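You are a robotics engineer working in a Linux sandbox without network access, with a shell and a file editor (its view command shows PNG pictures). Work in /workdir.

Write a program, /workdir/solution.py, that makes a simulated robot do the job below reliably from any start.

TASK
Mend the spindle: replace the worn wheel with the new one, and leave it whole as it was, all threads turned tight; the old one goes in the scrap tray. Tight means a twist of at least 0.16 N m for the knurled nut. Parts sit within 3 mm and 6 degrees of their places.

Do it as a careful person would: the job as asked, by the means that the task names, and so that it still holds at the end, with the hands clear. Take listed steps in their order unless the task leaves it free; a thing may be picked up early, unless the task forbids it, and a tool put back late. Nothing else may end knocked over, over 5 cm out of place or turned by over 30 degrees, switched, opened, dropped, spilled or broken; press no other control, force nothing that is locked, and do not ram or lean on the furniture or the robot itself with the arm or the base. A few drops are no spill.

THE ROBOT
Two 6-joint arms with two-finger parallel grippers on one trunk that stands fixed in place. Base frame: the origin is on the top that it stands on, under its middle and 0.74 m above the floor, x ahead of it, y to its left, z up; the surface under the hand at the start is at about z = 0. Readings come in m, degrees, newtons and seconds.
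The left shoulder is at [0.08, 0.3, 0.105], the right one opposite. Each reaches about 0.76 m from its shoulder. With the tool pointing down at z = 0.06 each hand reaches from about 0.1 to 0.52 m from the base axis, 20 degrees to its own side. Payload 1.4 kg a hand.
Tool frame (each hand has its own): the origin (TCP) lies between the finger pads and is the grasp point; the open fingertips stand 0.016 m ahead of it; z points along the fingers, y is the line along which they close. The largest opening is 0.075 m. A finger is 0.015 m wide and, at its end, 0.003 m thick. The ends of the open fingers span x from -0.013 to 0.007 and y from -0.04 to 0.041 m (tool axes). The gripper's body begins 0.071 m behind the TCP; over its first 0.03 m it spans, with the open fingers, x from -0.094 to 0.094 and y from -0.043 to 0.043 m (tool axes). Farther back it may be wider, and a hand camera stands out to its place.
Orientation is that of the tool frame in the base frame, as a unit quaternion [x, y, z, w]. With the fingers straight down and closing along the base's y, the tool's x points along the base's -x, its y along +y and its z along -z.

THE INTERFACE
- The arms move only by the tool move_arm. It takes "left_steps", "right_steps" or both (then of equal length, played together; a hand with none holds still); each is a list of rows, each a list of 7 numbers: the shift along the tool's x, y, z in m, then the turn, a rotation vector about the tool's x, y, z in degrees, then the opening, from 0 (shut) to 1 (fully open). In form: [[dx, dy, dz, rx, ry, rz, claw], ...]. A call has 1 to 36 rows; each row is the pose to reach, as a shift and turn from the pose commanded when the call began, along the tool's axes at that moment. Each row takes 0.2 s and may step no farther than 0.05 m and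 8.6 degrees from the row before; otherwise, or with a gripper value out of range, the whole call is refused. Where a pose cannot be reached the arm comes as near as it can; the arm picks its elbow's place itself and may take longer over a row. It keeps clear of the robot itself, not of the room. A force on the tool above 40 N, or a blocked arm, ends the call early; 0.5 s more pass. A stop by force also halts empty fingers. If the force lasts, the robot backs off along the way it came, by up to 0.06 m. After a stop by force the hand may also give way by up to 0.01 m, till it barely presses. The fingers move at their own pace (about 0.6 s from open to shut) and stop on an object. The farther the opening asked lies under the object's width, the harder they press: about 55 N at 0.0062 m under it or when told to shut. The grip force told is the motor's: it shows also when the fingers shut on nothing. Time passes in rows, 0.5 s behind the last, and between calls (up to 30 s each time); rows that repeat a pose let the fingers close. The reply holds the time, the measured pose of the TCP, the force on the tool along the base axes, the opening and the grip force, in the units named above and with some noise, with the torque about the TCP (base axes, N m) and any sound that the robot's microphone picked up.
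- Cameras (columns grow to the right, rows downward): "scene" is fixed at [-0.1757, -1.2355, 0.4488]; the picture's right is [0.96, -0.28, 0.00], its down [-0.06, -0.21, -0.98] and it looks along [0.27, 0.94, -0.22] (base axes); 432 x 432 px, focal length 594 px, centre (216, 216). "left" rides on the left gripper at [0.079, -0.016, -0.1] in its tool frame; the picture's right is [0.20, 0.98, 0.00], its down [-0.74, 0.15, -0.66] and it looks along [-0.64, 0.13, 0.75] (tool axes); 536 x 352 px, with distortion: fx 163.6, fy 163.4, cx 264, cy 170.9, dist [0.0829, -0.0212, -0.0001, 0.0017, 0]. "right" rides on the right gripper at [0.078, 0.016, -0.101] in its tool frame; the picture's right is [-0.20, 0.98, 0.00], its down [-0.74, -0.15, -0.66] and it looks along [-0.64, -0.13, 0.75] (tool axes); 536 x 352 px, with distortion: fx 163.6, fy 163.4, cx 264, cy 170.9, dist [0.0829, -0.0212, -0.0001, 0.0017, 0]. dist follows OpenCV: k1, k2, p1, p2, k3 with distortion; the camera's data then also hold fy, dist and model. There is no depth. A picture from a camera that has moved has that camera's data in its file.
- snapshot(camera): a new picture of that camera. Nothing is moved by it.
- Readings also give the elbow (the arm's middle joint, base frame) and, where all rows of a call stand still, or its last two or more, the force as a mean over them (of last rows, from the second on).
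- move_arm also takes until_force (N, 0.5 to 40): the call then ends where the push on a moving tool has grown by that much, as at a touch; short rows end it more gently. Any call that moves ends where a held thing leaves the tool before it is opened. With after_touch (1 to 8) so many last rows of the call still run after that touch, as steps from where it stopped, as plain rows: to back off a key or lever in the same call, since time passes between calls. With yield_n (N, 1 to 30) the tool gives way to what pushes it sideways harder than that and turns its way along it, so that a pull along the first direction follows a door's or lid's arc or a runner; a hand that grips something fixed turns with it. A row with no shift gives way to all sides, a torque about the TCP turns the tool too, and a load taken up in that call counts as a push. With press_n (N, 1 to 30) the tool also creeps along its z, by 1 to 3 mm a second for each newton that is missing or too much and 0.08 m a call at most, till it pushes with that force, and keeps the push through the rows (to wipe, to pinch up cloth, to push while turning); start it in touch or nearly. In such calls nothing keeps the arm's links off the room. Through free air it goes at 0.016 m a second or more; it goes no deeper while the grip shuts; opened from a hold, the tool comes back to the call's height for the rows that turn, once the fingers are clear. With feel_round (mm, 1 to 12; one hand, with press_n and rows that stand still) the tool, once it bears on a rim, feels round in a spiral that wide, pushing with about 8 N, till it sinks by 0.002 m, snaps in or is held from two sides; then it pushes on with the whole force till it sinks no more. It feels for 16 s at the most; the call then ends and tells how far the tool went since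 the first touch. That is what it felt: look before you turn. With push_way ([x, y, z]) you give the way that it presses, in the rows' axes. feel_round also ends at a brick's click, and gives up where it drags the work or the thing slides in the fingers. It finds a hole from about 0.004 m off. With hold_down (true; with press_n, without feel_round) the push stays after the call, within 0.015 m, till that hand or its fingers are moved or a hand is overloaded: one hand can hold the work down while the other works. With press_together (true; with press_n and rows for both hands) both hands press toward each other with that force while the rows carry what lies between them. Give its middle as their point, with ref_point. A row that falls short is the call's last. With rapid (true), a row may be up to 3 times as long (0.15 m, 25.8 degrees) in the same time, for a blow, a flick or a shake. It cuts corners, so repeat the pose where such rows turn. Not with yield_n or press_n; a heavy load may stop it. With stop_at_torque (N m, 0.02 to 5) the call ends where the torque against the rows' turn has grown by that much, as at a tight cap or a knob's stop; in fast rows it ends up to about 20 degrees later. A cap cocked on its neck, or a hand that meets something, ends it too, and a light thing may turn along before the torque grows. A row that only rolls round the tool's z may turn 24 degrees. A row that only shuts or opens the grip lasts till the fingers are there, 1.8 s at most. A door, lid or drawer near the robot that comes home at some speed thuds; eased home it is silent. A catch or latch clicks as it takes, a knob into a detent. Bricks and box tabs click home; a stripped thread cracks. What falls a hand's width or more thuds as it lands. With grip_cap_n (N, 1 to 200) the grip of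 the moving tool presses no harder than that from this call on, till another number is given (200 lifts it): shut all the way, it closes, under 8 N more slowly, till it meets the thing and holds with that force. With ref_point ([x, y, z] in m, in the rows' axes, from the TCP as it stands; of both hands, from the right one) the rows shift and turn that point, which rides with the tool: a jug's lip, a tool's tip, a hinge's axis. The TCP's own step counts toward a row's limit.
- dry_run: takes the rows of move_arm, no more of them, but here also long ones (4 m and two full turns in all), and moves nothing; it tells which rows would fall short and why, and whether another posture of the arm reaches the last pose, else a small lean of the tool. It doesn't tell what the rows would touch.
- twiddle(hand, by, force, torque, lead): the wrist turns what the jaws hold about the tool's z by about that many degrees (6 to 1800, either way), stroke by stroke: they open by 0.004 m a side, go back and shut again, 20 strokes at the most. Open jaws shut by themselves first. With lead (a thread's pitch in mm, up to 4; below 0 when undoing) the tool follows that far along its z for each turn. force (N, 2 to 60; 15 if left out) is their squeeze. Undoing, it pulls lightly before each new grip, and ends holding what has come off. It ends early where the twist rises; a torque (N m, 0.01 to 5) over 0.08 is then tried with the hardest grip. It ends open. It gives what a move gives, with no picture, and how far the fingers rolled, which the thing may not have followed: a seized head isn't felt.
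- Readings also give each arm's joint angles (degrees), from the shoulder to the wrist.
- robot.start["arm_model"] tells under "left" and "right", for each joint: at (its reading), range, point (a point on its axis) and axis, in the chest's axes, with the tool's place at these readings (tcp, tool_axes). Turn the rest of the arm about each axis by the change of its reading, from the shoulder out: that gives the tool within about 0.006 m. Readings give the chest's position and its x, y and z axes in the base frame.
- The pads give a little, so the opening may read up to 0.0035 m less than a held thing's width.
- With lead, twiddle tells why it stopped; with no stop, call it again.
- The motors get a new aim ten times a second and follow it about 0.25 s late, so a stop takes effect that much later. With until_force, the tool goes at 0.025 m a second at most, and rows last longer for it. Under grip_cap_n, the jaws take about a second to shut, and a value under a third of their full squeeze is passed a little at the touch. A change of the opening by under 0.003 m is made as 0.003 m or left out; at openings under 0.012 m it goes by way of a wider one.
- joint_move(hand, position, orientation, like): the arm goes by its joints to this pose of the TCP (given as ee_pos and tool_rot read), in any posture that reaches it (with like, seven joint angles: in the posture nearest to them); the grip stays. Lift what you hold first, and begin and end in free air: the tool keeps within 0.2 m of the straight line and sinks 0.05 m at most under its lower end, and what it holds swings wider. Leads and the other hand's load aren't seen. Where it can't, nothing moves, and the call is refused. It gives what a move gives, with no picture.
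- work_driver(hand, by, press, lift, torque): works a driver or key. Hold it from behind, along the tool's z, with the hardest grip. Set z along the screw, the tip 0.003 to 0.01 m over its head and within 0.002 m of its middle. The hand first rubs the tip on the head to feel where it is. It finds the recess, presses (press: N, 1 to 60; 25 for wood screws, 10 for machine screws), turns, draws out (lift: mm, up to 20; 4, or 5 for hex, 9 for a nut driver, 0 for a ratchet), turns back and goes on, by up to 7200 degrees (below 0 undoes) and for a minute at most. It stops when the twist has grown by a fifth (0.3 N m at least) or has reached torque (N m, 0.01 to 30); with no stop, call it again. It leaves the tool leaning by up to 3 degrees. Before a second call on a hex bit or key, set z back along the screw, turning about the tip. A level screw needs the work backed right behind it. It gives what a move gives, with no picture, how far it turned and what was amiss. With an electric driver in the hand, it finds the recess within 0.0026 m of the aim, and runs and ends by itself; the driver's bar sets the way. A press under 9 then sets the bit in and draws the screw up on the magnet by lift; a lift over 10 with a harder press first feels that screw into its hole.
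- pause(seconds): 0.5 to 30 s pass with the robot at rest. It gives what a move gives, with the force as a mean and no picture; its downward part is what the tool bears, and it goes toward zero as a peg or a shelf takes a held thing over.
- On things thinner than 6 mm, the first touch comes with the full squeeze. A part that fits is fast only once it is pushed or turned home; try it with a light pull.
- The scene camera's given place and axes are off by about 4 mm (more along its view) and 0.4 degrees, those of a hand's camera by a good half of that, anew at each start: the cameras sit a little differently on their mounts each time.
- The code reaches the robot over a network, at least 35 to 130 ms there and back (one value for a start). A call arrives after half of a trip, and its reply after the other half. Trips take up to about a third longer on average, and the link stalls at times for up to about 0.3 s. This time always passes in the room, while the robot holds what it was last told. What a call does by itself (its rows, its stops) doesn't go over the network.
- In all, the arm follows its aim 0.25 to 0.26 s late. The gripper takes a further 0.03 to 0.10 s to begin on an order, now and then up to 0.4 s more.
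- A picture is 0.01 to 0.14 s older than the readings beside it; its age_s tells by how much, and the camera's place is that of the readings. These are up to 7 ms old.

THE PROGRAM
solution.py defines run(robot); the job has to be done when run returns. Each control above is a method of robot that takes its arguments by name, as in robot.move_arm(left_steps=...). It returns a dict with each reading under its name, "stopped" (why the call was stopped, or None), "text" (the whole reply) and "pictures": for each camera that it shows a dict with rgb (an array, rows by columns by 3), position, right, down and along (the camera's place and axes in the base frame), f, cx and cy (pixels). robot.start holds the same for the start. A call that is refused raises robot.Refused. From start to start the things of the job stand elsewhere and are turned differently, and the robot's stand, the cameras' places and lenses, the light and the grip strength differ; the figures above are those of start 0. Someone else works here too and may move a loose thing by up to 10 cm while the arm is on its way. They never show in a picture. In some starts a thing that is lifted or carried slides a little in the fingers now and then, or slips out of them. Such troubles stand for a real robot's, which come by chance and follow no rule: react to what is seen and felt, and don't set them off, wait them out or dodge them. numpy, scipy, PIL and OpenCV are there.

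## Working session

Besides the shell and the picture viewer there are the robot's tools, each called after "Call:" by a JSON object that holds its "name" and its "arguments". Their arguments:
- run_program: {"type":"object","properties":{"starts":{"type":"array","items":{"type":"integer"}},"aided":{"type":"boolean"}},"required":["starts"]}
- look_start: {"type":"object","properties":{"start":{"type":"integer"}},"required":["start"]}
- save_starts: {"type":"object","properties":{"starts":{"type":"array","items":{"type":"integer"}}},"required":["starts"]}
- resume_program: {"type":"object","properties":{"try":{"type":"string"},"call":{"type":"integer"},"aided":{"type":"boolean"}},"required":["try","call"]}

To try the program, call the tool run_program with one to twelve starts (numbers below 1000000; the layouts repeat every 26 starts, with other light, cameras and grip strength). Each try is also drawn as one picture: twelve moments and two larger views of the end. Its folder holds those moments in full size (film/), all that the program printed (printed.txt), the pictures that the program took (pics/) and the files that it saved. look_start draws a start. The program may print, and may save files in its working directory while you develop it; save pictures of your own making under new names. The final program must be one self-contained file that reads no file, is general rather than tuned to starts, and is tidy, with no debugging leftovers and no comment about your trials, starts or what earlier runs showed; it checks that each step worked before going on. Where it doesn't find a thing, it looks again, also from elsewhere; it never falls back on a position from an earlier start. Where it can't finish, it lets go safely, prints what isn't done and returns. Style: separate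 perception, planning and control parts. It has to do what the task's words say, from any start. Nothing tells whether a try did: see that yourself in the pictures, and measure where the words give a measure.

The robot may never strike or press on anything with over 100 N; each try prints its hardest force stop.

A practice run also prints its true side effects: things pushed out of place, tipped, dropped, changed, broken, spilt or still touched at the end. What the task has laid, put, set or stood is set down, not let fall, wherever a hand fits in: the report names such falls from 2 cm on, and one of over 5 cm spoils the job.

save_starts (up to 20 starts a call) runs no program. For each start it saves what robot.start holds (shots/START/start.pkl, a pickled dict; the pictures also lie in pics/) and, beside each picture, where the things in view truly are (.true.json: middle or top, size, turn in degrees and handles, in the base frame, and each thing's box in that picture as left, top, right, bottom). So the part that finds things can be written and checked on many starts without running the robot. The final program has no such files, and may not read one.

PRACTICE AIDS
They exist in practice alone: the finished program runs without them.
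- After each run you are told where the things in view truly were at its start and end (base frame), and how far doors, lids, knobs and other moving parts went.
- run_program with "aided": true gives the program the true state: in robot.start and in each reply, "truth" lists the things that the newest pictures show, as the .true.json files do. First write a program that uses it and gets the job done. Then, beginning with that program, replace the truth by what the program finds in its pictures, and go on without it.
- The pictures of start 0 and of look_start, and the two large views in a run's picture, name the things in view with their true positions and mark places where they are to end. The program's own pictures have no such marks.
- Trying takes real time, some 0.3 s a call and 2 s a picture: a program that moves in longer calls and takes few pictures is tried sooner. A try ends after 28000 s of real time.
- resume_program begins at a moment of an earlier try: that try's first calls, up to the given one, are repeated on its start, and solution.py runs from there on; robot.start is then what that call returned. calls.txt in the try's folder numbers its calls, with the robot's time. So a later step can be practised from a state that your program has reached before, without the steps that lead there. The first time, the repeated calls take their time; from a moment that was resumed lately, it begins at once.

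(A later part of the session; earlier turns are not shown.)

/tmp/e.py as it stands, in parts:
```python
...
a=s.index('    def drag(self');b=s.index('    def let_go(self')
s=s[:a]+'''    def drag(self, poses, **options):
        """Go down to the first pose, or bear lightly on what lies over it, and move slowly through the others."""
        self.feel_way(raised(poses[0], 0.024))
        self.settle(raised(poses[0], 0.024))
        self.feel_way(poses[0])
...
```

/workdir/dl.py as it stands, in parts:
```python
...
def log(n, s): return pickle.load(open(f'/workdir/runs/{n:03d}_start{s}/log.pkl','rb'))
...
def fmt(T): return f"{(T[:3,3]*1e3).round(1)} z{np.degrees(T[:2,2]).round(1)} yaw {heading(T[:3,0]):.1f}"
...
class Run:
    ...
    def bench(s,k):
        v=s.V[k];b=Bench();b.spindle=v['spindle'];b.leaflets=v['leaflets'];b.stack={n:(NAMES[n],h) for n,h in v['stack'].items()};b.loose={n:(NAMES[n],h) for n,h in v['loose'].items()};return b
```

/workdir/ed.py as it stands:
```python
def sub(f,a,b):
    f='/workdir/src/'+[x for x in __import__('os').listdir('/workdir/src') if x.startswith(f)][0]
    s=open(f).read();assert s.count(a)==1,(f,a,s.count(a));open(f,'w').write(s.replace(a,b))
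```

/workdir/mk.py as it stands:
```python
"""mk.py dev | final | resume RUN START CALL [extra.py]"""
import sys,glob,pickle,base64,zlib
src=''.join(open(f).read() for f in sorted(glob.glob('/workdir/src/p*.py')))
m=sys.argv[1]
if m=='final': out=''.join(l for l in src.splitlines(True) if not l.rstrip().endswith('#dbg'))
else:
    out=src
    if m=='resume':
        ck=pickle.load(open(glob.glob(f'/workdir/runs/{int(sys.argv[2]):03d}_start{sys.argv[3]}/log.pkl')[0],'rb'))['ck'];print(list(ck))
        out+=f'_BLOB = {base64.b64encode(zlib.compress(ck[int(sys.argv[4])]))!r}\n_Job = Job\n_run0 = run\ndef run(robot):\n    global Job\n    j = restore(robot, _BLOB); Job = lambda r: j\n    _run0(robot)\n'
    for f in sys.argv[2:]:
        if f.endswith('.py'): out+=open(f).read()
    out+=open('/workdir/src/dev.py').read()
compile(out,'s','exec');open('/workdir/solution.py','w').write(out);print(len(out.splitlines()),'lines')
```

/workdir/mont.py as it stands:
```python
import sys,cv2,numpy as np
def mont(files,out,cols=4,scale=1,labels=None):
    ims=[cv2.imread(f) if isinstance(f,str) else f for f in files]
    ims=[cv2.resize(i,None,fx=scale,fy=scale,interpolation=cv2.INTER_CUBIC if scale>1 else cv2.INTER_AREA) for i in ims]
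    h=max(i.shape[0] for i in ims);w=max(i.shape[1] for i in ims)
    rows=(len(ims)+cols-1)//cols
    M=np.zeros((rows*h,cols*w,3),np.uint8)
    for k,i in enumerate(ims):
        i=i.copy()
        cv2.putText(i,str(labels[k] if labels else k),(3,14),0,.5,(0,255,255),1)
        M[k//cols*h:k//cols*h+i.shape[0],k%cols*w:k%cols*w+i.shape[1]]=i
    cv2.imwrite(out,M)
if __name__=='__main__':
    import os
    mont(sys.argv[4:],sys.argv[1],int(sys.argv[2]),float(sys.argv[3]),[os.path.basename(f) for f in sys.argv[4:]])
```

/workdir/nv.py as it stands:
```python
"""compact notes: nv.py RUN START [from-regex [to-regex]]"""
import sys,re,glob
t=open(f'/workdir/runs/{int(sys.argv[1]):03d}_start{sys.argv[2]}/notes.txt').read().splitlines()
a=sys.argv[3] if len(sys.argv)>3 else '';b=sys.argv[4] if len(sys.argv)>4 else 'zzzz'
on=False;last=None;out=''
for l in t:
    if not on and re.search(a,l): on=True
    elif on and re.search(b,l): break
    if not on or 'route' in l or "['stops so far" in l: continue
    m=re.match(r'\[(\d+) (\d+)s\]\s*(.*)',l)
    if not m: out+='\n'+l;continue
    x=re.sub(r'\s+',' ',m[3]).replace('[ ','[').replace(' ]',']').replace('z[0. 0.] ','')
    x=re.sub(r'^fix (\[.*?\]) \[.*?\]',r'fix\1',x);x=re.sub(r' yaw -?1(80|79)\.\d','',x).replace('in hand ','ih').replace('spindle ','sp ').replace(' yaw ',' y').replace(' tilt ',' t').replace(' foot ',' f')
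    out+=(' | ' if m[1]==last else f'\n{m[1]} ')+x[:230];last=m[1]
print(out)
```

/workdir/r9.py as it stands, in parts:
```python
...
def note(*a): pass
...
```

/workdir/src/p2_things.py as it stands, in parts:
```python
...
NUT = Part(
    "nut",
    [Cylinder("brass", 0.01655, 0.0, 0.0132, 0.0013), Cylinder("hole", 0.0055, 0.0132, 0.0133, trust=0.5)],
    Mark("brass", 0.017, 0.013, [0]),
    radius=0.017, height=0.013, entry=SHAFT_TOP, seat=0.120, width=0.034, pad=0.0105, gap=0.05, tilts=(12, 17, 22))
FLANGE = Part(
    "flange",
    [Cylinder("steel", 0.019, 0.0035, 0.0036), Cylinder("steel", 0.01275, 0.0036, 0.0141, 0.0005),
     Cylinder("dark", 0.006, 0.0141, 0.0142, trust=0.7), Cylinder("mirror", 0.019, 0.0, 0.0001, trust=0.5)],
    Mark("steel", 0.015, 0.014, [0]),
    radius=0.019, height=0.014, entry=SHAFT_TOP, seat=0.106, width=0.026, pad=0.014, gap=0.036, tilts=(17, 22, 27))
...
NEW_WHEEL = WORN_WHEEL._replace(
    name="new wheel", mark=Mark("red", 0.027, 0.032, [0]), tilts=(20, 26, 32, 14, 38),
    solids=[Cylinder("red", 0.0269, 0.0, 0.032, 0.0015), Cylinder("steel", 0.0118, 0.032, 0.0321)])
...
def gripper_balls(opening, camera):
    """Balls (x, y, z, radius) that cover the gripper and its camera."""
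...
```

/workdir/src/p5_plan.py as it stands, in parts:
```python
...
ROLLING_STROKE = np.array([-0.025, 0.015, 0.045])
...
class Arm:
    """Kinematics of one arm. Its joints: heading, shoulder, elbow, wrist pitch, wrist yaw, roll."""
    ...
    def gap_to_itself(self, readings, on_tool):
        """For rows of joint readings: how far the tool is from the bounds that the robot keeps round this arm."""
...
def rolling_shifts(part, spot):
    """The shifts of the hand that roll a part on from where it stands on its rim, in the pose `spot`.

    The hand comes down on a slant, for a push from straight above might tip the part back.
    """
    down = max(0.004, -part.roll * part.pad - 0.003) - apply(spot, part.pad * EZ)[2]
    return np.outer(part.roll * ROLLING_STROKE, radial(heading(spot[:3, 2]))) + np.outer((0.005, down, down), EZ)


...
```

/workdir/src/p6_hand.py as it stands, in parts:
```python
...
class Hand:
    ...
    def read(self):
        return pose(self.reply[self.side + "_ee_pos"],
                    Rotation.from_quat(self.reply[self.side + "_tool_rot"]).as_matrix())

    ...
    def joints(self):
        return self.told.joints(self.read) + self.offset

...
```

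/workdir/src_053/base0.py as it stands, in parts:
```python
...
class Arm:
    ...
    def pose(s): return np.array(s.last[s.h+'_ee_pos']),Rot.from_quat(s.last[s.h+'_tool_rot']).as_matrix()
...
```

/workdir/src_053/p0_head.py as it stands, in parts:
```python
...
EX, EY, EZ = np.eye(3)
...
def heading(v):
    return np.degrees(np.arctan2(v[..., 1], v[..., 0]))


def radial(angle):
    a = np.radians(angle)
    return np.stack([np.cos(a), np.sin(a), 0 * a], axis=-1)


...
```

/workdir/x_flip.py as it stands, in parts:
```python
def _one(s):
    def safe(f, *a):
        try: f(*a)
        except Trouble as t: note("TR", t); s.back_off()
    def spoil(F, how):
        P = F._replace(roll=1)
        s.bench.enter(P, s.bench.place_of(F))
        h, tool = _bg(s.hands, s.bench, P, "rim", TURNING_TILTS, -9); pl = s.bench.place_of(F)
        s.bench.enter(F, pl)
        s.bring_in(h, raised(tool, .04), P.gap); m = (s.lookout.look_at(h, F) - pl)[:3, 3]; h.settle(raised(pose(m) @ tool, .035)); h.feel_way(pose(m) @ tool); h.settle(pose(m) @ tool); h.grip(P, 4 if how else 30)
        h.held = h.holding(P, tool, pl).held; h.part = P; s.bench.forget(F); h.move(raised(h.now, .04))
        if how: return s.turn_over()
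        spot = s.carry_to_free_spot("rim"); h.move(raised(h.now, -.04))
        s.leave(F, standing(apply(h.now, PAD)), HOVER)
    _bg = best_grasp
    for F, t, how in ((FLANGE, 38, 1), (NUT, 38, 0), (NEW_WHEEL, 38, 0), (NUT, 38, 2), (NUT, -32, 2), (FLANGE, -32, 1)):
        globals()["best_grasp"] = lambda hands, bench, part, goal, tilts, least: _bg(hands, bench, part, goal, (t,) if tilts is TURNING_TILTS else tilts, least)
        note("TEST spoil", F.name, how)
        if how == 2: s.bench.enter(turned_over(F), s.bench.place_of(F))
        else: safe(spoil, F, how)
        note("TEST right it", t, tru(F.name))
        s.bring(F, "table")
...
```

```bash
cd /workdir && cp -r src src_059; python3 nv.py 52 178 | grep "TEST\|ROLLED\|took\|TOPPLE\|look at flange\|TROUBLE" | grep -v "nut\|wheel" | cut -c1-210 | head -70; grep -n "^FLANGE\|^def turned_over\|^def as_taken" -A7 src/p2_things.py
```

```text
0 TEST spoil flange 1
3 look at flange [240.8 -479.9 0.2] y-49.7 [(0.96, 108), (0.51, 35)] T[0.25, -0.476] f0.0 y-180 t0
20 ROLLED 0.0252 [190.6 -486.5 21.8] z[36.7 -1.4] y0.5 [4.6, -0.6, 7.0] T[0.215, -0.484] f-0.006 y97 t117
23 look at flange [212.3 -486.9 -0.1] y-0.0 [(0.07, 10), (0.24, 19)] T[0.215, -0.485] f-0.009 y98 t119 | find flange [] T[0.215, -0.485] f-0.009 y98 t119 | TR the flange does not lie as it did
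24 TEST right it 38 T[0.215, -0.485] f-0.009 y98 t119 | STEP flange table
39 look at flange [221.3 -489.6 -3.2] y-142.4 [(0.23, 25), (0.18, 20)] T[0.215, -0.485] f-0.009 y98 t119 | find flange [] T[0.215, -0.485] f-0.009 y98 t119 | TROUBLE the flange does not lie as it did
55 look at flange [220.2 -491.4 -0.2] [(0.2, 22), (0.15, 16)] T[0.215, -0.485] f-0.009 y98 t119 | find flange [] T[0.215, -0.485] f-0.009 y98 t119 | TROUBLE the flange does not lie as it did | STEP flange table
57 TOPPLE [0.2 -0.485 0.0171] True T[0.215, -0.485] f-0.009 y98 t119
69 look at flange [177.3 -480.8 -1.9] y-0.0 [(0.9, 77), (0.31, 30)] T[0.188, -0.478] f0.0 y125 t180
72 look at flange [179.7 -480.2 -1.7] y-0.0 [(0.9, 71), (0.28, 32)] T[0.188, -0.478] f0.0 y125 t180
76 took right 0.0374 [7.6 0. 19.] z[-35.3 0.] T[0.187, -0.475] f0.037 y125 t179
85 ROLLED 0.0364 [191. -486.3 22.1] z[36.9 -1.5] y0.2 [3.6, -0.1, 5.2] T[0.211, -0.484] f-0.008 y-97 t84
88 find flange [('[225.8 -487.3 -0.3] y0.0', 1.0, 89, 'UD'), ('[227.5 -486.9 3.5] y-0.0', 0.69, 88, '')] T[0.235, -0.485] f0.0 y-48 t180 | look at flange [201.4 -483.7 1.1] y-0.0 [(0.04, 7), (0.15, 12)] T[0.235
91 look at flange [224.8 -488.1 -1.] y-0.0 [(0.53, 55), (1.0, 84)] T[0.235, -0.485] f0.0 y-48 t180 | TROUBLE the flange does not lie as it did
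95 look at flange [225.5 -489.5 -0.7] y-0.0 [(0.67, 49), (0.31, 34)] T[0.235, -0.485] f0.0 y-48 t180 | find flange [('[225.5 -489.5 -0.7] y-0.0', 0.67, 49, 'UD'), ('[225.5 -489.5 -0.7] y-0.0', 0.67, 49, 'UD')] 
98 look at flange [234.5 -480.6 -4.3] y-0.0 [(0.37, 28), (0.44, 52)] T[0.235, -0.485] f0.0 y-48 t180 | find flange [] T[0.235, -0.485] f0.0 y-48 t180 | TROUBLE the flange does not lie as it did
101 TOPPLE [0.225 -0.49 0.0171] True T[0.235, -0.485] f0.0 y-48 t180
113 look at flange [214.9 -484.8 -2.] y-0.0 [(0.91, 79), (0.52, 57)] T[0.226, -0.481] f0.0 y-46 t180
116 look at flange [217.9 -484.3 -2.2] y-0.0 [(0.9, 71), (0.24, 28)] T[0.226, -0.481] f0.0 y-46 t180
120 took right 0.0374 [7.6 0. 19.] z[-35.3 0.] T[0.223, -0.477] f0.036 y-46 t179
129 ROLLED 0.0367 [190.7 -486.7 22.1] z[37. -1.] y0.0 [4.9, -0.3, 6.0] T[0.209, -0.484] f-0.003 y65 t66
132 look at flange [182.9 -484.6 -0.4] y0.0 [(0.73, 99), (1.0, 89)] T[0.191, -0.484] f0.0 y42 t0 | find flange [('[182.9 -484.8 -3.4] y-0.0', 1.0, 89, 'UD'), ('[182.9 -484.6 -0.4] y0.0', 0.73, 99, '')] T[0.191,
135 look at flange [181.2 -486.5 -0.5] y-0.0 [(0.83, 88), (0.53, 26)] T[0.191, -0.484] f0.0 y42 t0
138 look at flange [181.4 -486.5 -0.7] y-0.0 [(0.95, 101), (0.61, 24)] T[0.191, -0.484] f0.0 y42 t0
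144 ih[(0.93, 92)] | took right 0.0245 [5.5 -0.2 22.9] z[-21.5 0.] T[0.19, -0.482] f0.033 y42 t1
186 took right 0.0325 [5.2 -0.5 5.9] z[-54.1 4.2] y-0.0 T[0.323, -0.56] f0.027 y-150 t89
195 ROLLED 0.0325 [333.7 -506.7 15.9] z[27. -33.9] y123.8 [0.4, -0.6, 1.3] T[0.348, -0.51] f-0.002 y174 t163
212 ih[(0.94, 59)] | took right 0.0318 [1.3 -0. 18.1] z[-11.9 0.] T[0.277, -0.528] f0.034 y175 t179
251 ih[(0.98, 141)] | took right 0.0532 [3.6 -0.4 24.4] z[-14. 0.6] T[0.188, -0.363] f0.038 y-50 t1
273 took right 0.0325 [8.9 0. 20.6] z[-35.3 0.] T[0.365, -0.532] f0.033 y-175 t179
282 ROLLED 0.0325 [355.9 -551.9 16.1] z[22.4 26.9] y50.1 [-0.7, 1.3, 0.9] T[0.375, -0.54] f-0.005 y179 t36
297 ih[(0.94, 59)] | took right 0.0322 [1. -0.1 18.2] z[-11.9 0.] T[0.369, -0.545] f0.032 y-173 t1
322 took right 0.0333 [-9.5 0. 21.6] z[30.4 0.] T[0.367, -0.536] f0.035 y-172 t1
331 ROLLED 0.0325 [283.1 -484.9 14.9] z[37.1 -21.9] y150.8 [1.1, 0.0, 0.5] T[0.305, -0.487] f-0.004 y-158 t145
346 ih[(0.94, 60)] | took right 0.0325 [0.7 -0.1 18.1] z[-11.9 0.] T[0.296, -0.482] f0.035 y-164 t179
361 look at flange [234.5 -475.9 0.6] y-30.0 [(0.92, 133), (1.0, 83)] T[0.248, -0.475] f0.0 y42 t0
378 ROLLED 0.0252 [225.6 -481.1 15.9] z[27.7 -33.] y130.5 [1.0, -0.4, 0.4] T[0.246, -0.49] f-0.009 y34 t118
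381 find flange [('[282.6 -562.4 -3.3] y-0.0', 0.63, 25, 'UD')] T[0.246, -0.49] f-0.009 y34 t119 | look at flange [239.1 -507.3 11.1] y-0.0 [(0.29, 28), (0.36, 27)] T[0.246, -0.49] f-0.009 y34 t119 | find flang
382 TEST right it -32 T[0.246, -0.49] f-0.009 y34 t119 | STEP flange table
385 find flange [] T[0.246, -0.49] f-0.009 y34 t119 | look at flange [282.6 -562.4 0.] y-0.0 [(0.0, 0), (0.0, 0)] T[0.246, -0.49] f-0.009 y34 t119 | find flange [] T[0.246, -0.49] f-0.009 y34 t119 | TROUBLE the
430 find flange [] T[0.246, -0.49] f-0.009 y34 t119 | TROUBLE the flange was not found | STEP flange table
435 find flange [] T[0.246, -0.49] f-0.009 y34 t119 | TOPPLE [0.23 -0.495 0.0171] True T[0.246, -0.49] f-0.009 y34 t119
447 look at flange [217.5 -475.1 0.9] y0.0 [(0.96, 94), (0.97, 172)] T[0.23, -0.472] f0.0 y34 t180
451 look at flange [218.4 -474.6 1.5] y0.0 [(0.83, 108), (0.85, 183)] T[0.23, -0.472] f0.0 y34 t180
457 took right 0.0367 [-8.4 0. 19.9] z[30.4 0.] T[0.23, -0.472] f0.036 y34 t180
466 ROLLED 0.0367 [230.5 -486.3 21.6] z[28.2 -34.] y130.3 [0.7, -1.3, 1.5] T[0.249, -0.493] f-0.008 y47 t84
469 look at flange [254.3 -515. -0.5] y0.0 [(0.23, 20), (1.0, 58)] T[0.265, -0.511] f0.0 y-4 t180 | TROUBLE the flange does not lie as it did
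473 look at flange [252.6 -514.9 0.9] y0.0 [(1.0, 95), (0.98, 174)] T[0.265, -0.511] f0.0 y-4 t180
476 look at flange [252.9 -514.4 1.5] y0.0 [(0.84, 109), (0.88, 191)] T[0.265, -0.511] f0.0 y-4 t180
480 took right 0.0367 [-8.4 0. 19.9] z[30.4 0.] T[0.265, -0.511] f0.034 y-5 t177
489 ROLLED 0.0367 [229.7 -485.8 20.2] z[28.2 -33.7] y130.1 [0.1, -1.4, 2.2] T[0.248, -0.493] f-0.005 y-168 t81
492 look at flange [251.6 -509.6 1.] y0.0 [(0.31, 26), (0.82, 52)] T[0.265, -0.511] f0.0 y-62 t180 | TROUBLE the flange does not lie as it did
496 look at flange [253. -514.7 1.1] y0.0 [(0.79, 85), (0.93, 162)] T[0.265, -0.511] f0.0 y-62 t180
499 look at flange [253. -514.7 1.6] y0.0 [(0.83, 107), (0.87, 188)] T[0.265, -0.511] f0.0 y-62 t180
503 took right 0.0374 [-8.4 0. 19.9] z[30.4 0.] T[0.265, -0.511] f0.036 y-61 t180
512 ROLLED 0.0378 [226.6 -481.6 15.8] z[27.9 -33.2] y130.8 [0.0, -1.0, 1.7] T[0.243, -0.487] f-0.004 y-161 t37
515 look at flange [227.8 -484.5 -1.] y-0.0 [(0.95, 121), (0.44, 25)] T[0.237, -0.48] f0.0 y-164 t0 | STEP flange table
518 look at flange [225.9 -483.7 -0.6] y-0.0 [(0.81, 88), (0.57, 31)] T[0.237, -0.48] f0.0 y-164 t0
522 look at flange [226.2 -483.3 -0.9] y-0.0 [(0.92, 94), (0.62, 26)] T[0.237, -0.48] f0.0 y-164 t0
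528 ih[(0.91, 85)] | took right 0.0241 [3.4 -0.2 22.8] z[-16.8 0.] T[0.234, -0.478] f0.036 y-163 t1
540 look at flange [237.9 -480.5 -0.6] y-30.1 [(0.81, 88), (0.54, 28)] T[0.249, -0.477] f0.0 y-163 t0
39:FLANGE = Part(
40-    "flange",
41-    [Cylinder("steel", 0.019, 0.0035, 0.0036), Cylinder("steel", 0.01275, 0.0036, 0.0141, 0.0005),
42-     Cylinder("dark", 0.006, 0.0141, 0.0142, trust=0.7), Cylinder("mirror", 0.019, 0.0, 0.0001, trust=0.5)],
43-    Mark("steel", 0.015, 0.014, [0]),
44-    radius=0.019, height=0.014, entry=SHAFT_TOP, seat=0.106, width=0.026, pad=0.014, gap=0.036, tilts=(17, 22, 27))
45-WORN_WHEEL = Part(
46-    "worn wheel",
--
61:def turned_over(part):
62-    return next(other for other in (NEW_WHEEL, *STACK, *UPSIDE_DOWN) if other.name == part.name and other is not part)
63-
64-
65-def faces(thing):
66-    """The ways up of a thing that a picture tells apart."""
67-    return (thing, turned_over(thing)) if thing.name == FLANGE.name else (thing,)
68-
--
136:def as_taken(part, place):
137-    """A round part that lies tipped is taken across its rim."""
138-    if not (is_round(part) and is_tipped(place)):
139-        return part
140-    rim, width = part.solids[0], 2 * part.radius
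141-    return part._replace(roll=part.roll or -1, width=width, gap=width + 0.016, pad=(rim.low + rim.high) / 2)
142-
143-
```

```bash
cd /workdir && python3 - <<'EOF'
from ed import sub
sub('p5', '''    return np.outer(part.roll * ROLLING_STROKE, radial(heading(spot[:3, 2]))) + np.outer((0.005, down, down), EZ)
''', '''    heights = (0.005, down, down - 0.008)
    return np.outer(part.roll * ROLLING_STROKE, radial(heading(spot[:3, 2]))) + np.outer(heights, EZ)
''')
s=open('x_flip.py').read()
s=s.replace("((FLANGE, 38, 1), (NUT, 38, 0), (NEW_WHEEL, 38, 0), (NUT, 38, 2), (NUT, -32, 2), (FLANGE, -32, 1))","((FLANGE, 38, 1), (FLANGE, -32, 1), (NEW_WHEEL, 38, 0), (NUT, 38, 2), (FLANGE, 38, 1), (FLANGE, -32, 1))")
s=s.replace('''        note("TEST right it"''','''        if F is FLANGE and F.name in s.bench.lost: safe(s.topple, F)
        note("TEST right it"''')
open('x_flip2.py','w').write(s)
EOF
python3 mk.py resume 43 178 178 x_flip2.py
```

```text
[24, 46, 156, 178, 200, 237, 265, 389]
2320 lines
```

Call:
{"name": "resume_program", "arguments": {"try": "043_start178", "call": 178, "aided": true}}

```text
start 178: the program ran to its end; ended at 919 s after 369 calls; force stops 0; side effects: none; picture: runs/060_start178/film.png
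truly, at the start (base frame, m): new wheel middle [0.183, -0.359, 0.016], turned -45.0 degrees; wheel flange middle [0.2, -0.17, 0.113], turned -90.0 degrees; wheel guard middle [0.2, -0.17, 0.117], turned -90.0 degrees; worn wheel middle [0.2, -0.17, 0.09], turned -90.0 degrees; scrap top [0.183, 0.056, 0.004], turned -91.0 degrees; leaflet middle [0.446, -0.204, 0.133], turned -90.0 degrees; scrap tray middle [0.183, 0.056, 0.015], turned -91.0 degrees; tumbler lid middle [0.22, 0.565, 0.011], turned -90.0 degrees
truly, at the end (base frame, m): new wheel middle [0.249, -0.366, 0.016], turned -88.0 degrees; wheel flange middle [0.249, -0.487, 0.007], turned 175.0 degrees; wheel guard middle [0.182, -0.592, 0.053], turned 160.0 degrees; knurled nut middle [0.368, -0.537, 0.007], turned -122.0 degrees; worn wheel middle [0.2, -0.17, 0.09], turned -90.0 degrees; tumbler lid middle [0.22, 0.565, 0.011], turned -90.0 degrees; guide pillar middle [0.099, -0.695, 0.053], turned -90.0 degrees; guide pillar middle [0.051, -0.695, 0.053], turned -90.0 degrees; leaflet middle [0.446, -0.204, 0.133], turned -90.0 degrees; die bush middle [0.18, -0.75, 0.011], turned -90.0 degrees; punch middle [0.051, -0.74, 0.034], turned -90.0 degrees; die spring middle [0.245, -0.765, 0.015], turned -90.0 degrees; white tool block middle [0.075, -0.77, 0.013], turned -90.0 degrees; scrap tray middle [0.183, 0.056, 0.015], turned -91.0 degrees
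Trouble: the flange does not lie as it did.
Trouble: the flange does not lie as it did.
Trouble: the flange does not lie as it did.
Trouble: the nut slipped out of the fingers.
The new wheel is on, the nut is tight, the guard is back and the worn wheel lies in the scrap tray.
```

```bash
cd /workdir; python3 nv.py 60 178 | grep "TEST\|ROLLED\|TOPPLE\|STOP" | cut -c1-150 | head -50
```

```text
0 TEST spoil flange 1
19 STOP right None 0.0316 7.6
21 ROLLED 0.0255 [201.6 -487.4 30.9] z[40.6 -1.] y-0.5 [1.2, -0.9, 2.6] T[0.224, -0.486] f0.009 y91 t124
28 TOPPLE [0.215 -0.485 0.0171] True T[0.23, -0.482] f-0.009 y92 t119
34 TEST right it 38 T[0.215, -0.49] f0.0 y52 t180 | STEP flange table
66 STOP right None 0.0312 7.4
68 ROLLED 0.0367 [201.6 -487.2 30.4] z[40.5 -0.6] y-0.7 [0.8, -0.7, 3.2] T[0.221, -0.486] f0.007 y-94 t89
89 STOP right None 0.031 7.3
91 ROLLED 0.0367 [200.3 -488.5 30.8] z[40.4 -1.1] y-0.7 [0.5, -3.0, 0.7] T[0.218, -0.487] f0.007 y31 t66
119 look at flange [237.7 -478.3 -0.8] y-50.0 [(0.88, 96), (0.52, 24)] T[0.248, -0.474] f0.0 y22 t0 | TEST spoil flange 1
137 STOP right None 0.0316 7.6
139 ROLLED 0.0248 [201.5 -487.9 31.] z[40.6 -1.2] y-0.6 [0.1, -1.5, -0.7] T[0.224, -0.487] f0.007 y-24 t131
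142 look at flange [212.8 -489.9 3.1] y-0.0 [(0.64, 73), (1.0, 81)] T[0.221, -0.489] f0.0 y-14 t180 | find flange [('[211.9 -490.3 -0.1] y0.0', 1.0, 8
166 ROLLED 0.0367 [193.4 -487. 13.2] z[44.2 -0.7] y-177.4 [4.8, 1.3, 6.7] T[0.217, -0.483] f-0.003 y-148 t66
191 look at flange [239.4 -479.3 -0.6] y-59.7 [(0.8, 87), (0.57, 31)] T[0.249, -0.476] f0.0 y176 t0 | TEST spoil new wheel 0
206 look at new wheel [269.5 -407.9 3.1] y-0.0 [(0.26, 42)] T[0.274, -0.405] f-0.002 y108 t90 | find new wheel [('[278.8 -404.2 24.3] z[-54.6 -17.3] y
224 ROLLED 0.0539 [238.3 -407.7 23.1] z[-0.5 37.1] y88.3 [0.5, 2.3, 2.1] T[0.25, -0.402] f0.0 y-88 t0
247 look at new wheel [240.1 -369.7 -0.5] y-40.2 [(1.0, 160)] T[0.249, -0.366] f0.0 y-88 t0 | TEST spoil nut 2 | TEST right it 38 T[0.35, -0.554] f0.0
257 EXTRA ['stopped in row 7 (right hand): the held thing left the tool; the commanded pose is now the measured one'] | STOP right stopped in row 7 (r
286 look at nut [357.3 -541.4 -0.7] y-39.9 [(0.92, 77)] T[0.368, -0.537] f0.0 y-122 t0 | TEST spoil flange 1
292 EXTRA ["right hand out of reach, approached as far as the arm can: row 2 (row 2: the arm would meet the robot's body; short by 0.004 m and 0.0 deg
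294 TEST right it 38 T[0.184, -0.499] f0.0 y170 t0 | STEP flange table
318 look at flange [238.8 -489.1 -0.5] y-60.0 [(0.87, 91), (0.5, 23)] T[0.249, -0.485] f0.0 y180 t0 | TEST spoil flange 1
329 EXTRA ['stopped in row 5 (right hand): the held thing left the tool; the commanded pose is now the measured one'] | STOP right stopped in row 5 (r
335 TOPPLE [0.225 -0.48 0.0171] True T[0.245, -0.483] f0.0 y176 t0
341 TEST right it -32 T[0.245, -0.483] f0.0 y176 t0 | STEP flange table
```

```bash
cd /workdir && cat > r10.py <<'EOF'
from dl import *
for run,ns in ((60,(17,18,19,20,165,291,292)),(52,(18,19))):
  L=log(run,178);st=pickle.loads(list(L['ck'].values())[0])['start'];a=Arm(st['arm_model']['right'],st['chest position'])
  for e in L['log']:
    if e['n'] in ns and 'right_ee_pos' in e['r']:
        r=e['r'];T=pose(r['right_ee_pos'],Rotation.from_quat(r['right_tool_rot']).as_matrix());rows=e['kw'].get('right_steps',[[0]*7])
        print(run,e['n'],e['name'],round(r['clock'],1),len(rows),np.round(rows[-1][:6],3),fmt(T),a.joints(T).round(),r['right_wrist_force'],r['right_wrist_torque'],'own %.3f'%a.gap_to_itself(a.joints(T),gripper_balls(r['right_width'],np.array([.078,.016,-.101])))[0])
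EOF
OMP_NUM_THREADS=1 python3 r10.py
```

```text
60 17 move_arm 357.2 3 [ 0.     0.001 -0.001 -0.01  -0.005 -0.002] [ 252.5 -492.2   71.5] z[37.4 -1.6] yaw 0.9 [-75. -14. 147.  33.  39. 110.] [-1.0, -0.3, -1.2] [0.01, 0.01, -0.01] own 0.064
60 18 move_arm 359.1 3 [-0.018 -0.003  0.019 -0.012 -0.006 -0.002] [ 252.4 -493.1   47.9] z[37.5 -1.9] yaw 1.2 [-75. -10. 150.  25.  39. 110.] [0.4, 0.2, 0.8] [0.01, 0.03, 0.03] own 0.060
60 19 move_arm 365.2 28 [-0.08   0.004 -0.022 -1.601 -1.229 -0.147] [ 192.6 -505.    40.6] z[42.  -5.1] yaw 2.3 [-96.  -2. 150.  31.  48.  86.] [8.6, -0.9, 10.2] [0.29, 1.01, -0.2] own 0.039
60 20 joint_move 366.1 1 [0 0 0 0 0 0] [ 194.7 -503.3   42.8] z[42.6 -4.4] yaw 2.2 [-95.  -2. 150.  32.  48.  85.] [1.2, -0.9, 2.6] [0.11, 0.3, -0.04] own 0.039
60 165 move_arm 623.9 28 [ 0.072 -0.004 -0.037  1.609  0.63  -0.332] [ 192.5 -502.    25.4] z[46.4 -2.7] yaw -173.7 [-83. -13. 149.  30.  53. -78.] [4.8, 1.3, 6.7] [0.05, 0.82, -0.09] own 0.046
60 291 move_arm 818.3 3 [ 0.002  0.002  0.    -0.034  0.014  0.024] [ 173.8 -509.1   68. ] z[ 26.3 -28.5] yaw 129.6 [-69. -36. 149.  26.  15. -14.] [-0.3, -0.2, -0.2] [0.0, 0.0, 0.02] own 0.003
60 292 move_arm 819.6 4 [ 0.022 -0.002  0.027  0.016 -0.006 -0.011] [ 173.1 -510.1   51. ] z[ 26.2 -28.5] yaw 129.4 [-69. -34. 153.  21.  15. -14.] [0.4, 0.4, 1.1] [-0.01, 0.03, -0.03] own -0.007
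52 18 move_arm 358.4 3 [-0.018 -0.003  0.019 -0.009 -0.005 -0.002] [ 252.  -492.4   47.3] z[37.3 -2.2] yaw 1.2 [-75. -11. 151.  25.  38. 110.] [-0.3, 0.9, -1.3] [0.03, 0.01, -0.05] own 0.059
52 19 move_arm 364.6 28 [-0.074  0.004 -0.028 -1.601 -1.229 -0.147] [ 184.2 -503.1   33.3] z[38.8 -4.9] yaw 2.6 [-96.  -4. 150.  33.  43.  84.] [4.6, -0.6, 7.0] [0.19, 0.51, -0.07] own 0.036
```

```bash
cd /workdir && cp src_059/p5_plan.py src/p5_plan.py && diff -rq src src_059; python3 mk.py final && python3 lint.py && awk 'length>120' solution.py | wc -l; cp solution.py final_061.py; python3 mk.py dev
```

```text
2200 lines
never loaded {'_', 'run'}
edges {'eye'}
undefined set()
0
2288 lines
```

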